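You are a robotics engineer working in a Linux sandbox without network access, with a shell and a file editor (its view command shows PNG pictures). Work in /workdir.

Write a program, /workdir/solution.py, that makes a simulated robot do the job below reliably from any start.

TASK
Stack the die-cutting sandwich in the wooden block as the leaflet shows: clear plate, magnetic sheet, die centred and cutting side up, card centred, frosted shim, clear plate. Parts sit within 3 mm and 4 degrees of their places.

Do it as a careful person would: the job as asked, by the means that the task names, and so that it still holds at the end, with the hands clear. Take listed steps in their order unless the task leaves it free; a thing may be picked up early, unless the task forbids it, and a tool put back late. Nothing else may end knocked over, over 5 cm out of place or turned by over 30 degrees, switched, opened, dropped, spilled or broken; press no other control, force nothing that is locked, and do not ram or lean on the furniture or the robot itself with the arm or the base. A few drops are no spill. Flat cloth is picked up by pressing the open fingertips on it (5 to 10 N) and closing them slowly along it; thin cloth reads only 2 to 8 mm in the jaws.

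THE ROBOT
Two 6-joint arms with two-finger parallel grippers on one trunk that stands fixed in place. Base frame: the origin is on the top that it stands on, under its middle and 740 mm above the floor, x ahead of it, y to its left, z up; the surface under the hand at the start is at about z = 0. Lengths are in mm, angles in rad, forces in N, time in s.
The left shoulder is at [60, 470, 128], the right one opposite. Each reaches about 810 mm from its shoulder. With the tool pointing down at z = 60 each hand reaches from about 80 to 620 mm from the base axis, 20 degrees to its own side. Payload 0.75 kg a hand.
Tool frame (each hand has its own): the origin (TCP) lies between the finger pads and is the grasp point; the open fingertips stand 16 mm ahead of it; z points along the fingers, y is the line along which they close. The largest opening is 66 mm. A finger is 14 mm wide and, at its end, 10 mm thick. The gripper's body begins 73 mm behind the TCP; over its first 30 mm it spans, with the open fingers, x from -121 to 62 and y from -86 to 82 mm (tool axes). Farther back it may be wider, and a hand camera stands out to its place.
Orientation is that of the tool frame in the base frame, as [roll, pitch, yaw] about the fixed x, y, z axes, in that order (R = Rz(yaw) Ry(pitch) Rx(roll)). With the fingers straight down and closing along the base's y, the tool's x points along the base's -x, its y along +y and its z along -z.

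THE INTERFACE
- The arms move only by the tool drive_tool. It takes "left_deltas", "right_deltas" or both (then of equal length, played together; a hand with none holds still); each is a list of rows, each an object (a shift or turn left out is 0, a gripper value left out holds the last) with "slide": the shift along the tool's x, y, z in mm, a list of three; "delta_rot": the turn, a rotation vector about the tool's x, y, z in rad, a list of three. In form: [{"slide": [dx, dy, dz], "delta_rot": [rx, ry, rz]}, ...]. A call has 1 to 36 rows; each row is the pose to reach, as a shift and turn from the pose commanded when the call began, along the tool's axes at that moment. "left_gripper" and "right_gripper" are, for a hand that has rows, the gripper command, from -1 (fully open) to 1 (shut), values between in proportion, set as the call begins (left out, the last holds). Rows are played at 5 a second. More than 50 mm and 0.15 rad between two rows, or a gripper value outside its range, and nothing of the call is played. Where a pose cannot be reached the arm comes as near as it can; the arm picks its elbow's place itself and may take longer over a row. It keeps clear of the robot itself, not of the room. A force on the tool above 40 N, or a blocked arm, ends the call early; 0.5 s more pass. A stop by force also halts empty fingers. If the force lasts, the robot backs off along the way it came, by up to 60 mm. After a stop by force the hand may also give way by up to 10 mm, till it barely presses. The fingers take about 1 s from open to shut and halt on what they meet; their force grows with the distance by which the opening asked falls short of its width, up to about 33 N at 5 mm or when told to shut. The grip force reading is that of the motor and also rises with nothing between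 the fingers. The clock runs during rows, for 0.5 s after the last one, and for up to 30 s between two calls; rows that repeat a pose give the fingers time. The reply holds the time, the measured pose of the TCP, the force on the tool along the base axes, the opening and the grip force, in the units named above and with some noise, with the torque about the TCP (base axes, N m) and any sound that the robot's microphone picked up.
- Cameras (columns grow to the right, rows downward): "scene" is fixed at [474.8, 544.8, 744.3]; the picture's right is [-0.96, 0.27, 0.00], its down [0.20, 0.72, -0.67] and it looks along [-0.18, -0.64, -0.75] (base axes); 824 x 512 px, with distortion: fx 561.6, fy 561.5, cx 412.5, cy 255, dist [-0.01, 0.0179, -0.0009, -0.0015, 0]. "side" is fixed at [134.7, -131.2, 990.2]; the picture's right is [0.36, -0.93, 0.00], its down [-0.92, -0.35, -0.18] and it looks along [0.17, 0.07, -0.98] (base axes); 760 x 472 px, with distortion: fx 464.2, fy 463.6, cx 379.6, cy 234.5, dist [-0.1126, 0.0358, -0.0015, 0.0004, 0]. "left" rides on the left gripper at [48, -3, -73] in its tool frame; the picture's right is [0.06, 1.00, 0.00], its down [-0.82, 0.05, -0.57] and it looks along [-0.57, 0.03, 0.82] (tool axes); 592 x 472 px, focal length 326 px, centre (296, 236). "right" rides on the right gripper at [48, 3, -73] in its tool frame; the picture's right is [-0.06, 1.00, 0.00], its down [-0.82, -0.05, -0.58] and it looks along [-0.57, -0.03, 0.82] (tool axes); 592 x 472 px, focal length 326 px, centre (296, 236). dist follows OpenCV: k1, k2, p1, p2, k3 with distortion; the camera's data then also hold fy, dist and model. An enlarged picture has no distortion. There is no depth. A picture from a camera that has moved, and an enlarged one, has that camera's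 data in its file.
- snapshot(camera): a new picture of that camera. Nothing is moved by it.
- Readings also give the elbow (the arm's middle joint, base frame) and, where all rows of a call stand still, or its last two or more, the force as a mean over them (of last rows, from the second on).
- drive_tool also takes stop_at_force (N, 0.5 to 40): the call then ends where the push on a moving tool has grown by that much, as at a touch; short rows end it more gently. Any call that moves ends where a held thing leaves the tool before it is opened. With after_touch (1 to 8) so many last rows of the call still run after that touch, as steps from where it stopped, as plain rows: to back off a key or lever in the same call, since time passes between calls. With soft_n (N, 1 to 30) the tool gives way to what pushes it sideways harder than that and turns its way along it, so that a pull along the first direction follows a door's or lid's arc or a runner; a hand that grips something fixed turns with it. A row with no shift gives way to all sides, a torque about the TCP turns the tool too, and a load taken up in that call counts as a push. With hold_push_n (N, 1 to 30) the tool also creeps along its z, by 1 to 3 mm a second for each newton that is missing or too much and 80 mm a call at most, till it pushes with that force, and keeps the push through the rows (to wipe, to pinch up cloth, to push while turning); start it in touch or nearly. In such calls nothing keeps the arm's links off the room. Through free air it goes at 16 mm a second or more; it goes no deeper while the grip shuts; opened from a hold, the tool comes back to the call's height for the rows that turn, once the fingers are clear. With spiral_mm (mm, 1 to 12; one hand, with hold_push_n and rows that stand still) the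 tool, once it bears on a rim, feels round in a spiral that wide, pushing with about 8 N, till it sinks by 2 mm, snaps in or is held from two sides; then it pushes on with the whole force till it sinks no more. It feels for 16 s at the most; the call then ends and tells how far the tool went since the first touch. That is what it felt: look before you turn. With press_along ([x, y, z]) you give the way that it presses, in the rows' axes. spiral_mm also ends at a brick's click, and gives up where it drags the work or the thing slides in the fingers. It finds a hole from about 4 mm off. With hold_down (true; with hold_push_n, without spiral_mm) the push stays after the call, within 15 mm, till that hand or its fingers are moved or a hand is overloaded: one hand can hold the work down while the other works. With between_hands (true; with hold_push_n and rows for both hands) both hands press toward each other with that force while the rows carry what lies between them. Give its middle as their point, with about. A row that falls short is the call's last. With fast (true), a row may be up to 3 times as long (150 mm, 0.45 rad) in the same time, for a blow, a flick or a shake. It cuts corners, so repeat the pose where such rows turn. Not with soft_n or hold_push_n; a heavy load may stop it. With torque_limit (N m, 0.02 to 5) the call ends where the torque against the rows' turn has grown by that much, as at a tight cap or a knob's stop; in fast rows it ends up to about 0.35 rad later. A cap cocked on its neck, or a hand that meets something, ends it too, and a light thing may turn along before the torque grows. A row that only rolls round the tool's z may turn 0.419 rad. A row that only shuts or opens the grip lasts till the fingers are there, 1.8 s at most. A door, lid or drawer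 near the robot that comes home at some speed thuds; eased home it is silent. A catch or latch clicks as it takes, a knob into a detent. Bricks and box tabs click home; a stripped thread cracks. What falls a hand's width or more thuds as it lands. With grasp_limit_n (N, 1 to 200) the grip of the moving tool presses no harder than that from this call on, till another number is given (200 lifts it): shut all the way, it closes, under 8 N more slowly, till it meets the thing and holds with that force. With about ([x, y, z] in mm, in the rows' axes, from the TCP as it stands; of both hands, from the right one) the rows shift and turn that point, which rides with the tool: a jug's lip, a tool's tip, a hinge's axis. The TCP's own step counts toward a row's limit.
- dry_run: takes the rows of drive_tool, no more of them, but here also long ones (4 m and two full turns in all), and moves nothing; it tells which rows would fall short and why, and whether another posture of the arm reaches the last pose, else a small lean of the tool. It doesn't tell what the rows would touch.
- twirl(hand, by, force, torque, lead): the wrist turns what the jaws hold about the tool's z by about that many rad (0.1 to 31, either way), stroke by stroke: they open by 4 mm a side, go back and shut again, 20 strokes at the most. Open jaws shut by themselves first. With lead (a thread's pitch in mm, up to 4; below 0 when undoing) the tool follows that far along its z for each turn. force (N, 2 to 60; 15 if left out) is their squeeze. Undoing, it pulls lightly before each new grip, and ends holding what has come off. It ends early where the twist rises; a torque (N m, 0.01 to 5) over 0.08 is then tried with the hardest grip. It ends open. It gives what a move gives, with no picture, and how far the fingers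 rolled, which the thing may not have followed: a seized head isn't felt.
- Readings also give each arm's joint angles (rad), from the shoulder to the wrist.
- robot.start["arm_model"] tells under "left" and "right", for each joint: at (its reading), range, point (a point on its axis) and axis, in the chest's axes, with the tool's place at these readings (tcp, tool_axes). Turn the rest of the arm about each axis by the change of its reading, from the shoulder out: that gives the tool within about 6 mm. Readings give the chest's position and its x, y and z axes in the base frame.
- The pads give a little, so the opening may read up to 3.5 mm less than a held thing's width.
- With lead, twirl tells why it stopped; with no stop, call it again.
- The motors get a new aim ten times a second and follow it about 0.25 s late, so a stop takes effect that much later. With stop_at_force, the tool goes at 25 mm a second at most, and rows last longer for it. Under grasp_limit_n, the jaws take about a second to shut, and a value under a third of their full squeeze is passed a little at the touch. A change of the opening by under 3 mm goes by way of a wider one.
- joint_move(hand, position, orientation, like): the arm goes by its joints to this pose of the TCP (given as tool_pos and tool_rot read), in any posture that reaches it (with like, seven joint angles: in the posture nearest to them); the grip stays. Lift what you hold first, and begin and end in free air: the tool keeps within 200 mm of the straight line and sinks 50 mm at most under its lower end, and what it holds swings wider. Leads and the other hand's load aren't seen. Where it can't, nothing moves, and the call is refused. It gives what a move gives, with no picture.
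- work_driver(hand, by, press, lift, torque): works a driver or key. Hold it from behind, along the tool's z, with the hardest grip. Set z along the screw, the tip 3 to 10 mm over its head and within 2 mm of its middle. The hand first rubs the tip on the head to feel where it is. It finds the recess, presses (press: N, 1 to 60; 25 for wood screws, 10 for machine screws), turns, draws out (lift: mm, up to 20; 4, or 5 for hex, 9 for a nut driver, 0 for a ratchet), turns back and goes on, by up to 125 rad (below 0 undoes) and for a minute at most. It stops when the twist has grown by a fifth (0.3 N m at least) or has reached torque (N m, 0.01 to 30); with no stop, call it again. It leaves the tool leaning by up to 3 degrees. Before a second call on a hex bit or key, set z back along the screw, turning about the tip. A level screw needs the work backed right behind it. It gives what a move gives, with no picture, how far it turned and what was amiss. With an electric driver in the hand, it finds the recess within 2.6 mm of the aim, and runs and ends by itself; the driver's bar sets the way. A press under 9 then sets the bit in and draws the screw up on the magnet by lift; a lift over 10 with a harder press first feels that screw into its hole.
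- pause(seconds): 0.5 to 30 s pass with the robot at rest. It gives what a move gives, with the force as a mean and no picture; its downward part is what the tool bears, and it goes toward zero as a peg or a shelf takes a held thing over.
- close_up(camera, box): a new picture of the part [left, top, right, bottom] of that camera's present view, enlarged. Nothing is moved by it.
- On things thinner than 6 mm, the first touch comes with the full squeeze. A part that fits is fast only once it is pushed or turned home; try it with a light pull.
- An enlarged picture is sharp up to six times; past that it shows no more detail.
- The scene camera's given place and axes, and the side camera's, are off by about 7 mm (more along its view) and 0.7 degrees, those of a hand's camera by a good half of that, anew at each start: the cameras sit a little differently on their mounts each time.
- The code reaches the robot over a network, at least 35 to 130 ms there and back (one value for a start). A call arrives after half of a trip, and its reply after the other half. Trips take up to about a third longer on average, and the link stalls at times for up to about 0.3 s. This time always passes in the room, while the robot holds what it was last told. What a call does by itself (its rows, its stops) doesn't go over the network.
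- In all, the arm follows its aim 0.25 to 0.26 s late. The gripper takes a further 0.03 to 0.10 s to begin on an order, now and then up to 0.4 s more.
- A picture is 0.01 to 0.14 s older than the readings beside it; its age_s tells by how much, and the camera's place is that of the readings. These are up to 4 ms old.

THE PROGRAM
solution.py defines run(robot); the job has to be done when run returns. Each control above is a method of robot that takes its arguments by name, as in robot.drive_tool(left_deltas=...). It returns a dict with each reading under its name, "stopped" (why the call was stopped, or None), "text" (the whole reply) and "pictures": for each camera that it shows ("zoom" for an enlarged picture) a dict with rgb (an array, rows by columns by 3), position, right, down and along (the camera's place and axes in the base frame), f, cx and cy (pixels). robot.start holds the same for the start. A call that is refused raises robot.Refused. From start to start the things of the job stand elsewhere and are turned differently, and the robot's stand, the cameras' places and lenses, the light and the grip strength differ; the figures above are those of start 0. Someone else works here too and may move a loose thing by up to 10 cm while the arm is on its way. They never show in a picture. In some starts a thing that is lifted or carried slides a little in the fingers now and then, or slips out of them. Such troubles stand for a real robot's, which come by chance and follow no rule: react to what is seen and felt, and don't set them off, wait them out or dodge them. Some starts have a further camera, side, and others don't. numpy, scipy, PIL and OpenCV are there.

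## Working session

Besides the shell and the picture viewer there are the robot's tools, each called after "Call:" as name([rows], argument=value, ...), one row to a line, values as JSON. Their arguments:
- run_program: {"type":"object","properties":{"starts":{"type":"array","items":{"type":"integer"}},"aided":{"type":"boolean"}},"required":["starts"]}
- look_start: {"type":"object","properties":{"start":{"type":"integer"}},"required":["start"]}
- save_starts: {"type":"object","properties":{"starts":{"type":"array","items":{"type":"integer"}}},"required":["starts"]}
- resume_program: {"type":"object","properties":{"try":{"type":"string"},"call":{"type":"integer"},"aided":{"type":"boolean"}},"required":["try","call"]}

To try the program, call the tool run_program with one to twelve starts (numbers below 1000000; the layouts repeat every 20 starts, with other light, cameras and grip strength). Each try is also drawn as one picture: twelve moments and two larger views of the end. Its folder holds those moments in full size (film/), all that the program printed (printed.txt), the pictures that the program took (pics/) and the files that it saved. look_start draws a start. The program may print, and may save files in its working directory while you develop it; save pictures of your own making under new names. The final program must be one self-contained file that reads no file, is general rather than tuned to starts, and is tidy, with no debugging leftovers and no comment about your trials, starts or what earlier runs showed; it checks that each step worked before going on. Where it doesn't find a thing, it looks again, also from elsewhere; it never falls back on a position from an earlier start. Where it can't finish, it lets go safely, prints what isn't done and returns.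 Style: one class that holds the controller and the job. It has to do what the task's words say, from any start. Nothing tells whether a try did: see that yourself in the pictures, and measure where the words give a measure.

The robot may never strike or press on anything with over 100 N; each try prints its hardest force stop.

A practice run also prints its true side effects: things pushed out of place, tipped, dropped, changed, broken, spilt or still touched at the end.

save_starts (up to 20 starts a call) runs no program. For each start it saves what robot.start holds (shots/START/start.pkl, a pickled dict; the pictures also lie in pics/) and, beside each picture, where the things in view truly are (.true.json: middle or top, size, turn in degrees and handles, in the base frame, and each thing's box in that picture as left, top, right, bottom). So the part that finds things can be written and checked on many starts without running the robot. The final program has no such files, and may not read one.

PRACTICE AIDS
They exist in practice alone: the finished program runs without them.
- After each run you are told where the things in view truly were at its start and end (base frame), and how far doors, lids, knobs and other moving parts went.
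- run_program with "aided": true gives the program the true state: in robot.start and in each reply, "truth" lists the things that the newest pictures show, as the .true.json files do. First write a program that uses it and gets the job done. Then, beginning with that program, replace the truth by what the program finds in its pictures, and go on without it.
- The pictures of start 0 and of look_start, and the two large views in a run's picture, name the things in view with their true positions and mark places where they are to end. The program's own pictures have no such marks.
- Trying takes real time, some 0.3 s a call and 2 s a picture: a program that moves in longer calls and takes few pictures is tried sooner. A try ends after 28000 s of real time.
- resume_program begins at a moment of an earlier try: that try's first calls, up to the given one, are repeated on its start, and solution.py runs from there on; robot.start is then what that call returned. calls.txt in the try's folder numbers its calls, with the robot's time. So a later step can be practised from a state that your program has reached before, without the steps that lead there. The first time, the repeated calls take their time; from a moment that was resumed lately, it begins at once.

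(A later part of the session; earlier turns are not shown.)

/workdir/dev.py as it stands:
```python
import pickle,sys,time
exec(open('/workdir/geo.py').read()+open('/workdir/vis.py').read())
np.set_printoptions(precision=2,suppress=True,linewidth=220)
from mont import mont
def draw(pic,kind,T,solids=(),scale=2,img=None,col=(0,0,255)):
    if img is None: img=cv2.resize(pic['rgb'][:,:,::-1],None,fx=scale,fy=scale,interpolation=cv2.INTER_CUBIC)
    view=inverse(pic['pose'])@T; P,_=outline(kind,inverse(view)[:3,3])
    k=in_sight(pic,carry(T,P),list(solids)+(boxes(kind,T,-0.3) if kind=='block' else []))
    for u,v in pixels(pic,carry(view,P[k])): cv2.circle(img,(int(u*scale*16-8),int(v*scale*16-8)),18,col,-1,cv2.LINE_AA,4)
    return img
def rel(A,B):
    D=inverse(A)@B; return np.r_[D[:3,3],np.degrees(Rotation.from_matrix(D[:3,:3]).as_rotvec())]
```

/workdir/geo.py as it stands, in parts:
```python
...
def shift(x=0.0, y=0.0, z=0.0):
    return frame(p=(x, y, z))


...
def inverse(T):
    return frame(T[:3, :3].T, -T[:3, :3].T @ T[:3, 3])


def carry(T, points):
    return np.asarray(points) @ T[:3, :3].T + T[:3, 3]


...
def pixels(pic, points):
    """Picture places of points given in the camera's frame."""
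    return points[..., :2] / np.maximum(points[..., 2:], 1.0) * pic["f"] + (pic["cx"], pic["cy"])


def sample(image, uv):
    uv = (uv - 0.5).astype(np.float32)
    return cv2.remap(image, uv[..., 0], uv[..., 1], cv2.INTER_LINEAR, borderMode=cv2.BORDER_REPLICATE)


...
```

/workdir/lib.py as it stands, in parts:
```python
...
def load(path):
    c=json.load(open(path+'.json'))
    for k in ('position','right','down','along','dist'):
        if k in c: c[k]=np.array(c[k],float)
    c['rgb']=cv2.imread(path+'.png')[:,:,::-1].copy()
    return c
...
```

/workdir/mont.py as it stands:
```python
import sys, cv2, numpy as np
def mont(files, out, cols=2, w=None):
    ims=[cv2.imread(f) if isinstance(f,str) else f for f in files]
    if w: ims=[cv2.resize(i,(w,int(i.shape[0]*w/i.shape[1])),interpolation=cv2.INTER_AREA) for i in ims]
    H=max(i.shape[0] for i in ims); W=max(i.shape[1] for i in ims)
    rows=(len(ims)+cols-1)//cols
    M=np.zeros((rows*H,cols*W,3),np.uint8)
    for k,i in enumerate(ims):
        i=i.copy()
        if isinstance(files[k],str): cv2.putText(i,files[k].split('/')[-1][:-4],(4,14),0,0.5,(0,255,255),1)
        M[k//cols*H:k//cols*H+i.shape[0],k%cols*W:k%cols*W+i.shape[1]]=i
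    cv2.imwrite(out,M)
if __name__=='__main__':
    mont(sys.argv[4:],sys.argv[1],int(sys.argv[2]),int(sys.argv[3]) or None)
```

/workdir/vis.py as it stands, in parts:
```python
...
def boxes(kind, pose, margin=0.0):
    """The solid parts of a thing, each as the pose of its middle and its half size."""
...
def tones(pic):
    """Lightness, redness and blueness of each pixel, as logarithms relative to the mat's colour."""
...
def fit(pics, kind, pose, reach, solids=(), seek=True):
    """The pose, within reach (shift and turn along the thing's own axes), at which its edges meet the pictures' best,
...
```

View /workdir/tmp/j1.png

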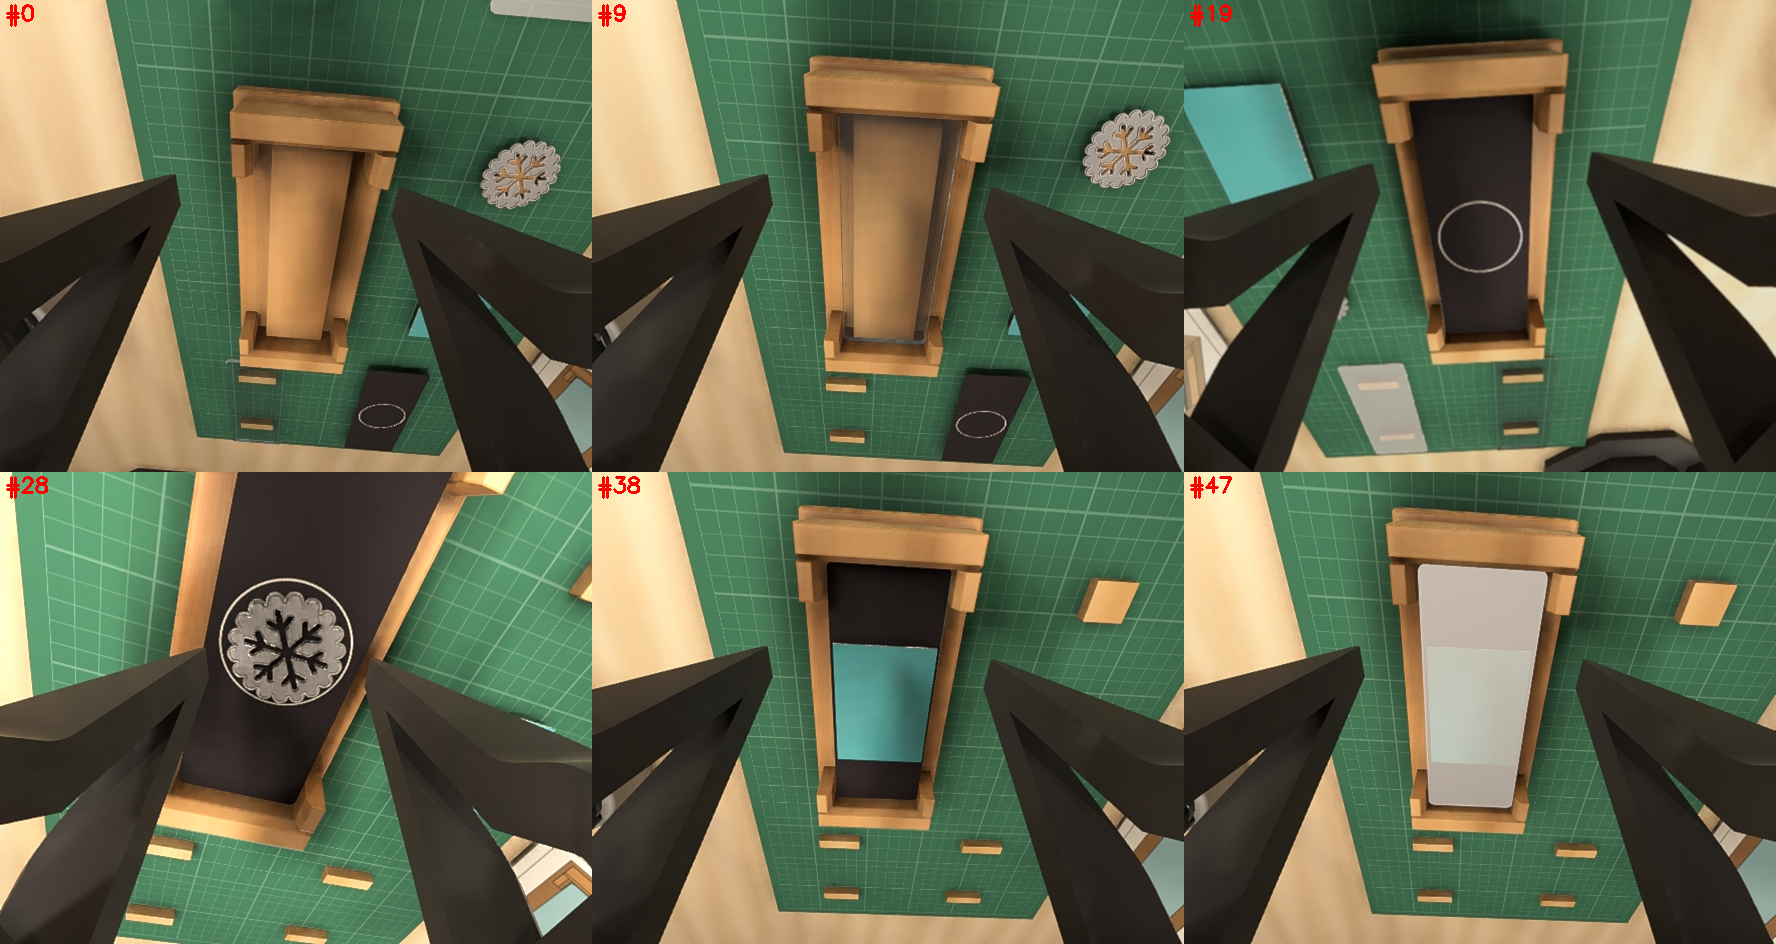

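```bash
cd /workdir; cat > t15.py <<'E'
from dev import *
for run in ('022_start13','021_start13','021_start7'):
    S=pickle.load(open(f'runs/{run}/states.pkl','rb')); ks=sorted(S)
    for i,k in enumerate(ks):
        if S[k]['state']['stopped']:
            h='left' if 'left' in S[k]['held'] else 'right'
            print(run,k,S[k]['state']['stopped'][:60])
            for j in ks[i-1:i+2]:
                s=S[j]['state']; print('   ',j,s['time_s'],np.array(s[h+'_tool_pos']),'aim',(S[j]['aim'][h]@shift(-3,0,-16))[:3,3],s[h+'_finger_gap'],s[h+'_gripper_force'])
E
python t15.py | head -60; cat t11.py; grep -n "left the tool" runs/022_start13/calls.txt | head -3 | cut -c1-400; head -3 runs/022_start13/calls.txt | cut -c1-300
```

```text
022_start13 49 stopped in row 1 (right hand): the held thing left the tool;
    46 133.2 [ 367.1 -166.5   47.1] aim [ 372.43 -160.14   66.9 ] 56.1 0.0
    49 134.8 [ 366.5 -166.4   48.6] aim [ 366.5 -166.4   48.6] 0.0 3.6
    50 136.0 [ 365.1 -169.2   88.2] aim [ 366.5  -166.4    97.82] 65.8 0.0
022_start13 65 stopped in row 6 (right hand): the held thing left the tool;
    64 153.1 [ 365.2 -171.    31. ] aim [ 363.99 -173.47   29.43] 55.3 9.4
    65 155.6 [ 363.6 -172.4   51.4] aim [ 363.6 -172.4   51.4] 37.7 0.2
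    66 156.7 [ 360.3 -173.9   92. ] aim [ 363.6  -172.4   100.49] 65.8 0.0
022_start13 120 stopped in row 10 (right hand): the held thing left the tool
    118 231.7 [ 365.8 -177.2   59.6] aim [ 366.52 -174.58   61.17] 55.1 8.2
    120 234.8 [ 368.9 -171.4   58.3] aim [ 368.9 -171.4   58.3] 43.7 0.1
    121 235.9 [ 366.6 -171.8   99.8] aim [ 368.9 -171.4  107.6] 65.9 0.1
022_start13 135 stopped in row 6 (right hand): the held thing left the tool;
    134 252.2 [ 374.6 -166.2   32. ] aim [ 372.76 -167.79   28.99] 55.4 9.0
    135 254.1 [ 375.8 -164.6   49.4] aim [ 375.8 -164.6   49.4] 43.7 0.1
    136 255.3 [ 372.6 -168.6   84.8] aim [ 375.8  -164.6    98.97] 65.8 0.0
021_start13 59 stopped in row 4 (right hand): the held thing left the tool;
    56 82.3 [ 365.  -181.4   52.4] aim [ 371.52 -175.39   71.73] 55.0 22.6
    59 85.3 [ 361.  -188.1   82.7] aim [ 361.  -188.1   82.7] 16.7 0.1
    60 86.5 [ 358.4 -189.1  122.5] aim [ 361.   -188.1   131.22] 65.9 0.1
021_start13 79 stopped in row 1 (right hand): the held thing left the tool;
    76 105.8 [ 361.4 -187.3   52.3] aim [ 365.47 -187.09   60.71] 51.9 0.0
    79 107.4 [ 361.4 -187.    54. ] aim [ 361.4 -187.    54. ] 0.0 0.1
    80 108.5 [ 359.1 -189.1   92.7] aim [ 361.4 -187.   102.6] 65.5 0.1
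021_start13 95 stopped in row 6 (right hand): the held thing left the tool;
    94 124.6 [ 360.  -188.6   33.1] aim [ 358.67 -189.13   32.84] 54.9 22.3
    95 127.1 [ 359.5 -187.8   54.3] aim [ 359.5 -187.8   54.3] 13.8 0.0
    96 128.2 [ 357.3 -190.1   93.9] aim [ 359.5  -187.8   102.81] 65.4 0.1
021_start7 65 stopped in row 9 (right hand): the held thing left the tool;
    64 91.5 [215.9  20.4  74. ] aim [215.12  23.23  82.44] 55.0 22.5
    65 94.1 [218.7  20.9  78.2] aim [218.7  20.9  78.2] 29.8 0.0
    66 95.4 [217.8  18.5 119.5] aim [218.7   20.9  131.43] 65.9 0.1
from dev import *
for r in sys.argv[1:]:
    L=pickle.load(open(f'runs/{r}/log.pkl','rb')); print(r)
    for j,e in enumerate(L):
        tip=e['tip'][:3,3]
        for y in (-210,210):
            if abs(tip[0]+75)<25 and abs(tip[1]-y)<70:
                P=level(-75,y,8,np.pi/2)
                for pics in [e['pics'][:1]]+([e['pics']] if len(e['pics'])>1 else []):
                    F,q=fit(pics,'plate',P@level(3,-2,0,.02),(12,12,0,0,0,.1)); print('  ',j,e['who'],len(pics),tip,rel(P,F)[[0,1,5]],round(q,2))
1 4.5 s drive_tool
2 7.9 s drive_tool
3 7.9 s close_up
```

```bash
cd /workdir; cat > t16.py <<'E'
from dev import *
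for run in ('021_start10','021_start2','021_start3'):
    L=pickle.load(open(f'runs/{run}/log.pkl','rb'))
    ends=[j for j,e in enumerate(L) if e['who']=='run place' and e['pics'][0]['gap']>65]
    for j,name,z in zip(ends,('plate','magnet','die','card','shim','plate'),(26,29,30,32,33,34)):
        e=L[j]; p=e['pics'][:1]; t=time.time()
        B,qb=fit(p,'block',e['poses']['block'],(4,4,0,0,0,.03)); B6,qb6=fit(p,'block',B,(2,2,3,.03,.03,.01)); S=boxes('block',B,-0.5)
        F,q=fit(p,name,B@shift(z=z),(5,5,0,0,0,.05*(name!='die')),S); F6,q6=fit(p,name,F,(3,3,6,.15,.1,.02*(name!='die')),S)
        print(run[4:],j,name,'blk %.2f %.2f'%(qb,qb6),rel(B,B6)[2:5],'|',rel(B@shift(z=z),F)[[0,1,5]],'%.2f'%q,'| 6:',rel(B@shift(z=z),F6),'%.2f'%q6,'%.1fs'%(time.time()-t))
        if name=='shim':
            F,q=fit(p,'plate',B@shift(z=34),(5,5,0,0,0,.05),S); F6,q6=fit(p,'plate',F,(3,3,6,.15,.1,.02),S); print('    as plate',rel(B@shift(z=34),F)[[0,1,5]],'%.2f'%q,rel(B@shift(z=34),F6),'%.2f'%q6)
E
python t16.py
```

```text
start10 9 plate blk 0.87 0.85 [ 0.09  0.08 -0.01] | [0.1  0.72 0.03] 0.77 | 6: [ 1.06  0.8  -0.46 -0.25  0.26  0.08] 0.71 1.0s
start10 19 magnet blk 0.89 0.86 [ 0.15 -0.08  0.02] | [-0.11 -0.27  0.57] 0.96 | 6: [ 0.88 -0.48 -1.04  2.5   0.43  0.42] 0.94 0.8s
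start10 29 die blk 0.85 0.85 [ 0.04  0.28 -0.05] | [2.07 0.74 0.  ] 0.82 | 6: [-7.13 -1.21  9.98  2.96 -7.38 -0.  ] 0.70 0.8s
start10 38 card blk 0.87 0.85 [ 0.04  0.4  -0.04] | [-0.43  0.69  0.4 ] 1.00 | 6: [-0.71  0.67  0.52  0.02 -0.12  0.37] 1.00 0.8s
start10 47 shim blk 0.85 0.83 [ 0.03  0.18 -0.06] | [-0.2   0.36  0.29] 1.00 | 6: [-1.14  0.31  0.91 -0.26  0.08  0.29] 1.00 0.9s
    as plate [-3.22 -0.11  0.29] 0.23 [-0.07  0.39 -2.42  0.29  0.19  0.37] 1.00
start10 59 plate blk 0.86 0.82 [ 0.02  0.26 -0.04] | [ 0.37  0.53 -0.13] 0.98 | 6: [-0.18  0.7  -1.47 -0.68  0.61  0.04] 0.50 0.9s
start2 9 plate blk 0.79 0.76 [0.15 0.07 0.04] | [-0.13 -0.32  0.19] 0.29 | 6: [-1.94 -0.25  0.49 -0.   -0.85  0.32] 0.38 0.9s
start2 18 magnet blk 0.88 0.89 [ 0.15 -0.01  0.05] | [ 0.32 -0.13  0.4 ] 0.98 | 6: [ 0.95 -0.27 -0.85  1.3   0.09  0.25] 1.00 0.8s
start2 28 die blk 0.89 0.85 [ 0.12  0.05 -0.05] | [2.55 0.37 0.  ] 0.73 | 6: [-7.55 -1.01 15.67 -0.62  6.93  0.  ] 0.82 0.9s
start2 38 card blk 0.90 0.89 [0.12 0.05 0.05] | [-0.49  0.33 -0.1 ] 1.00 | 6: [-0.91  0.41  0.78  0.05 -0.02 -0.08] 1.00 0.8s
start2 48 shim blk 0.89 0.85 [ 0.08  0.14 -0.04] | [0.03 0.39 0.35] 0.90 | 6: [0.12 0.23 0.73 0.37 0.62 0.48] 1.00 0.9s
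    as plate [-2.39  0.12  0.33] 1.00 [-1.31  0.33 -1.07  0.11 -0.09  0.35] 1.00
start2 57 plate blk 0.90 0.89 [ 0.04  0.18 -0.04] | [-0.53  0.43  0.2 ] 1.00 | 6: [-0.29  0.49 -0.36 -0.15 -0.14  0.21] 1.00 0.9s
start3 9 plate blk 0.86 0.84 [-0.33 -0.09  0.04] | [-0.65  0.22 -0.25] 0.27 | 6: [-0.86 -0.27 -2.49  0.12 -2.13  0.17] 0.48 0.9s
start3 18 magnet blk 0.95 0.93 [-0.39 -0.11  0.01] | [-0.57 -0.15  0.04] 1.00 | 6: [ 0.4  -0.12  0.04 -0.29  0.7  -0.07] 0.96 0.8s
start3 34 die blk 0.82 0.80 [ 0.08 -0.04  0.01] | [1.66 1.59 0.  ] 0.76 | 6: [-3.68  1.35  8.13 -5.78  2.38 -0.  ] 0.85 0.8s
start3 43 card blk 0.85 0.84 [0.12 0.13 0.02] | [ 0.26 -0.65 -0.44] 1.00 | 6: [ 0.24 -0.68  0.2   0.11 -0.49 -0.46] 1.00 0.8s
start3 52 shim blk 0.81 0.78 [0.16 0.14 0.02] | [ 0.57 -0.3  -0.01] 0.98 | 6: [-0.47 -0.46  1.27  0.16 -0.01 -0.02] 1.00 0.8s
    as plate [-1.73 -0.43  0.05] 1.00 [-0.3  -0.29 -1.19  0.53 -0.03  0.09] 1.00
start3 61 plate blk 0.90 0.88 [0.11 0.12 0.01] | [ 0.   -0.23 -0.19] 1.00 | 6: [ 0.39 -0.17 -0.86  0.04 -0.39 -0.19] 0.73 0.9s
```

```bash
cd /workdir; cat > t17.py <<'E'
from dev import *
ims=[]
for run,js in (('021_start2',(9,48,57)),('021_start3',(9,52,61))):
    L=pickle.load(open(f'runs/{run}/log.pkl','rb'))
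    for j in js:
        e=L[j]; p=e['pics'][0]; B=e['poses']['block']
        z={0:29,1:34,2:37}[js.index(j)]
        g=np.dstack([*np.meshgrid(np.arange(-45,45,.33),np.arange(98,-98,-.33))][::-1]); P=np.dstack([g,np.full(g.shape[:2],z)])
        uv=pixels(p,carry(inverse(p['pose'])@B,P)); im=sample(p['rgb'],uv)[:,:,::-1]; t=sample(tones(p),uv)
        b=np.clip((t[...,2]+0.3)*400,0,255).astype(np.uint8) if z==29 else np.clip((t[...,2]-0.15)*1200,0,255).astype(np.uint8)
        ims.append(np.vstack([im,cv2.cvtColor(b,cv2.COLOR_GRAY2BGR)]))
        m=(abs(P[...,1])<15)&(abs(P[...,0])>45)&(abs(P[...,0])<65); print(run,j,t[m].mean(0), t[(abs(P[...,1])<15)&(abs(P[...,0])<30)].mean(0), t[(abs(P[...,1])<25)&(abs(P[...,0]-86)<2)].mean(0))
mont(ims,'tmp/j1.png',6,None)
E
python t17.py
```

```text
021_start2 9 [ 0.18  0.78 -0.07] [ 0.24  0.77 -0.07] [-0.56  1.01 -0.42]
021_start2 48 [0.45 0.54 0.24] [0.54 0.48 0.25] [ 0.13  0.82 -0.19]
021_start2 57 [0.4  0.51 0.24] [0.5  0.45 0.25] [ 0.23  0.8  -0.18]
021_start3 9 [ 0.22  0.77 -0.06] [ 0.21  0.77 -0.06] [-0.65  1.03 -0.47]
021_start3 52 [0.47 0.56 0.25] [0.54 0.5  0.25] [ 0.15  0.83 -0.18]
021_start3 61 [0.41 0.52 0.26] [0.49 0.46 0.26] [ 0.22  0.81 -0.16]
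```

View /workdir/tmp/j1.png

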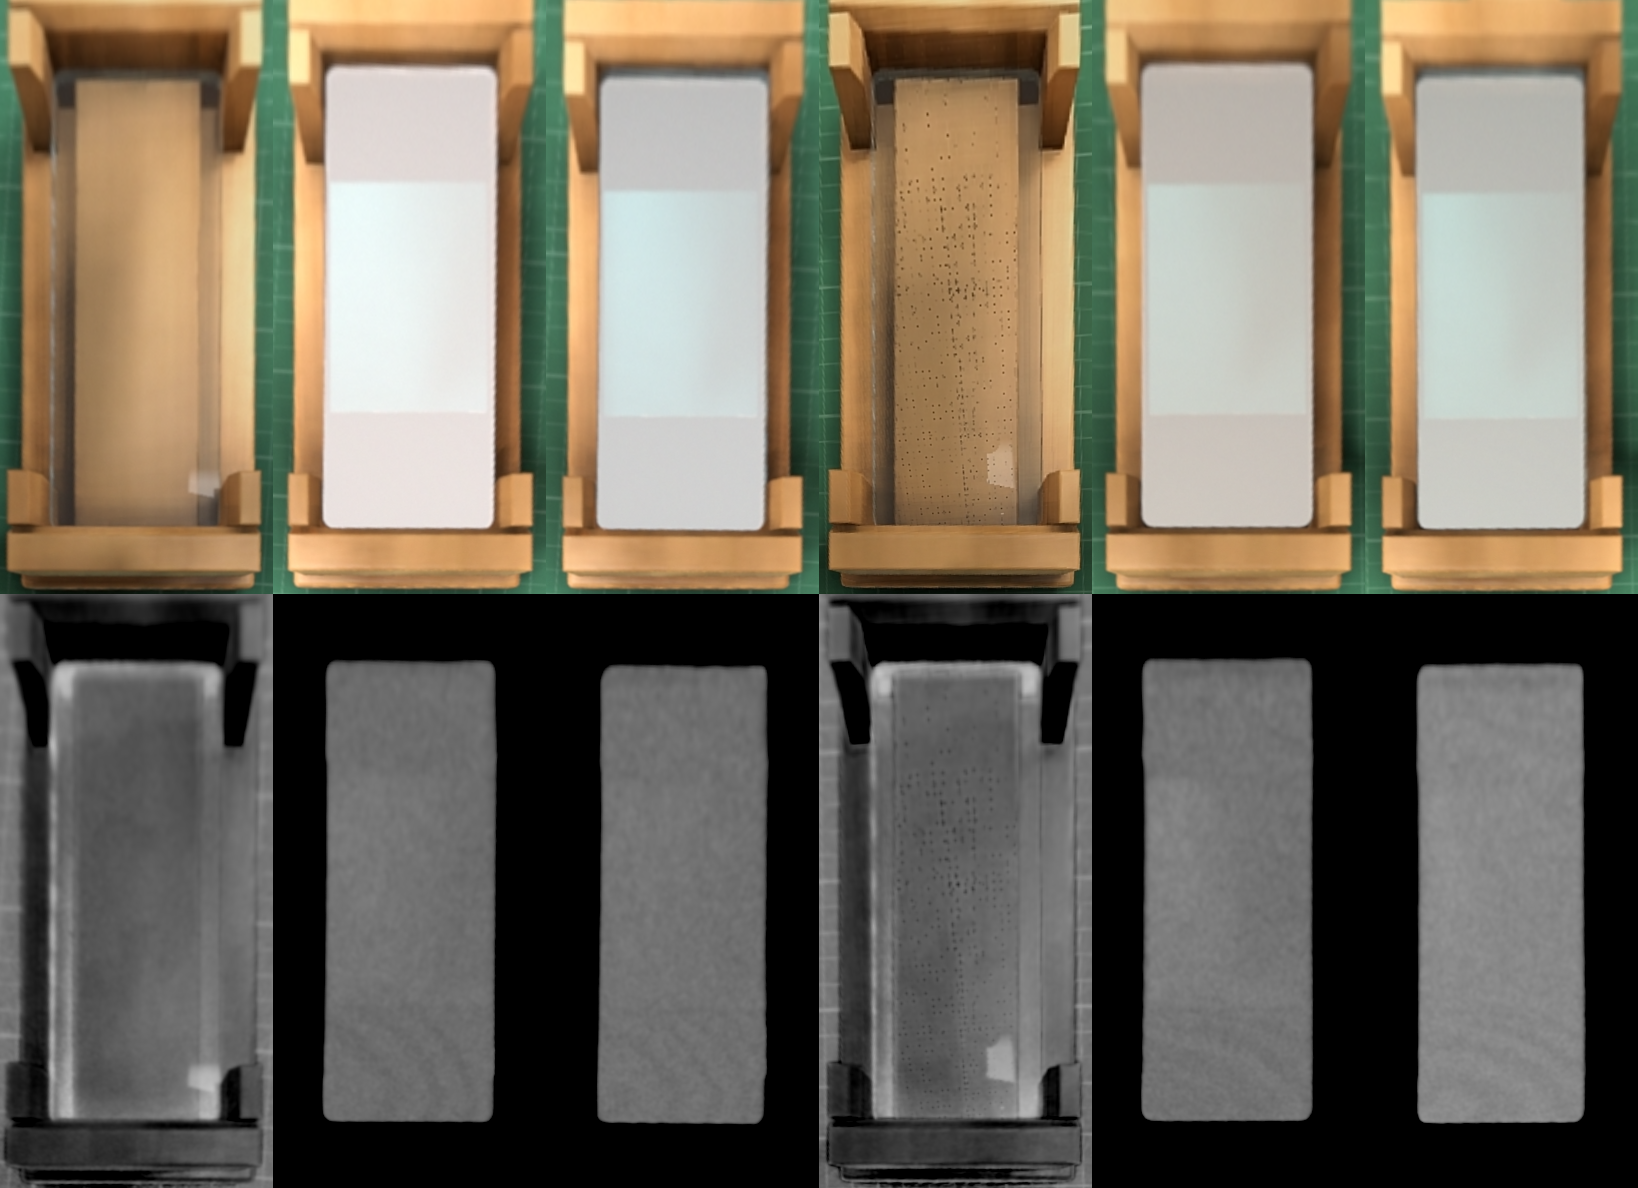

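```bash
cd /workdir; cat > t18.py <<'E'
from dev import *
np.set_printoptions(precision=0,linewidth=250)
for run,js in (('021_start2',(47,56,48,57)),('021_start3',(51,60)),('021_start10',(46,58))):
    L=pickle.load(open(f'runs/{run}/log.pkl','rb'))
    for j in js:
        e=L[j]; p=e['pics'][-1]; B=e['poses']['block']
        g=np.dstack(np.meshgrid(np.arange(68,80,.5),np.arange(-18,18.1,2))); P=np.dstack([g,np.full(g.shape[:2],37)])
        t=sample(tones(p),pixels(p,carry(inverse(p['pose'])@B,P))).mean(0)
        print(run,j,len(e['pics'])); print((t.T[[0,2]]*100).astype(int))
for run in ('021_start2','021_start3','021_start10'):
    e=pickle.load(open(f'runs/{run}/log.pkl','rb'))[9]; p=e['pics'][0]; B=e['poses']['block']
    for s in (-1,1):
        g=np.dstack(np.meshgrid(s*np.arange(23,34,.5),np.arange(-50,50.1,2))[::-1]); P=np.dstack([g,np.full(g.shape[:2],29)])
        t=sample(tones(p),pixels(p,carry(inverse(p['pose'])@B,P))).mean(0)
        print(run,s,(inverse(B)@p['pose'])[:3,3]); print((t.T[[0,2]]*100).astype(int))
E
python t18.py
```

```text
021_start2 47 2
[[ 44  44  44  44  44  44  48  50  35 -24 -59 -55 -46 -41 -40 -41 -41 -40 -39 -33 -20 -13  -7   0]
 [ 23  23  23  22  22  22  23  23  22   9 -15 -21 -22 -23 -23 -24 -25 -24 -25 -25 -24 -24 -23 -20]]
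021_start2 56 2
[[ 55  55  55  55  55  56  61  58  35  10   3   4   4   5  -2 -27 -37 -36 -28 -11   0   7  15  18]
 [ 25  25  24  24  24  24  24  24  24  24  24  23  23  23  21   8  -9 -17 -19 -20 -21 -20 -19 -18]]
021_start2 48 1
[[ 40  40  41  41  42  41  38  32  23   9  -7 -24 -38 -47 -51 -50 -47 -41 -33 -25 -16  -7  -1   4]
 [ 23  23  23  23  23  23  22  22  20  18  13   8   0  -7 -14 -19 -22 -23 -23 -23 -21 -20 -19 -18]]
021_start2 57 1
[[ 34  34  35  35  35  35  32  27  18   8  -3 -15 -24 -31 -35 -38 -39 -37 -33 -26 -18 -11  -4   0]
 [ 23  23  23  23  23  23  23  23  23  23  23  22  20  17  13   7   1  -5 -11 -14 -17 -18 -18 -18]]
021_start3 51 2
[[ 57  57  57  57  58  58  58  58  61  61  36 -29 -43 -37 -35 -33 -31 -30 -28 -20 -17 -17 -11  -7]
 [ 24  24  24  24  24  23  23  23  24  24  21   0 -20 -22 -23 -23 -24 -24 -24 -23 -23 -22 -19 -18]]
021_start3 60 2
[[ 55  55  55  55  55  55  55  55  58  53  16  -1   0   0   1  -2 -27 -41 -37 -22 -13  -8  -1   1]
 [ 25  25  25  25  25  25  25  25  25  25  25  24  24  24  24  23  11 -10 -20 -22 -22 -21 -19 -18]]
021_start10 46 2
[[ 26  27  27  27  27  28  34  32 -20 -84 -78 -69 -62 -60 -63 -62 -58 -57 -55 -42 -37 -34 -26 -22]
 [ 25  24  24  24  24  24  25  25  15 -20 -25 -25 -25 -26 -27 -28 -27 -27 -28 -25 -26 -25 -21 -20]]
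021_start10 58 2
[[ 26  27  27  27  27  27  30  34  17 -56 -61 -22 -25 -22 -23 -25 -24 -38 -57 -47 -34 -30 -23 -16]
 [ 25  25  24  24  24  24  24  25  24   9   7  22  24  24  25  25  25  17 -12 -26 -24 -25 -22 -20]]
021_start2 -1 [-101.    7.  178.]
[[-43 -38 -33 -29 -26 -23 -20 -16 -10  -3  -1  -4  -8 -11 -12 -14 -14 -14 -13 -12 -11  -9]
 [  0  -1  -2  -3  -3  -3  -2   0   4   6   5   0  -7 -14 -18 -21 -22 -22 -22 -22 -23 -22]]
021_start2 1 [-101.    7.  178.]
[[16 17 17 18 20 21 23 23 22 23 28 33 36 38 39 40 40 41 42 43 43 44]
 [-2 -2 -2 -2 -2 -2 -2 -3 -3 -4 -4 -4 -5 -5 -5 -5 -5 -5 -5 -5 -5 -4]]
021_start3 -1 [-101.    6.  190.]
[[-22 -16 -12  -9  -6  -2   0   4   9  10  10  10  10  10   9  10  11  12  13  14  17  19]
 [ -2  -3  -4  -5  -5  -4  -2   1   3   1  -4 -11 -15 -17 -18 -19 -19 -19 -19 -19 -19 -19]]
021_start3 1 [-101.    6.  190.]
[[21 22 23 24 26 28 29 31 32 29 24 30 39 44 46 47 47 47 48 48 49 49]
 [ 0  0  0  0  0  0  0  0  0 -1 -3 -3 -2 -2 -3 -3 -3 -3 -3 -3 -3 -3]]
021_start10 -1 [-107.   -3.  180.]
[[ 15  15  16  17  17  18  18  15  13  18  24  26  27  28  28  27  27  27  27  27  26  26]
 [ -8  -9  -9  -9  -9  -9  -8  -9 -11 -12 -13 -15 -17 -17 -17 -18 -18 -18 -19 -19 -19 -19]]
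021_start10 1 [-107.   -3.  180.]
[[-64 -62 -57 -52 -49 -46 -43 -40 -37 -29 -16 -13 -20 -25 -25 -23 -23 -22 -18 -15 -13 -11]
 [  3   2   2   1   0  -1  -1   0   1   5   9   6  -2 -12 -18 -21 -22 -22 -21 -21 -21 -21]]
```

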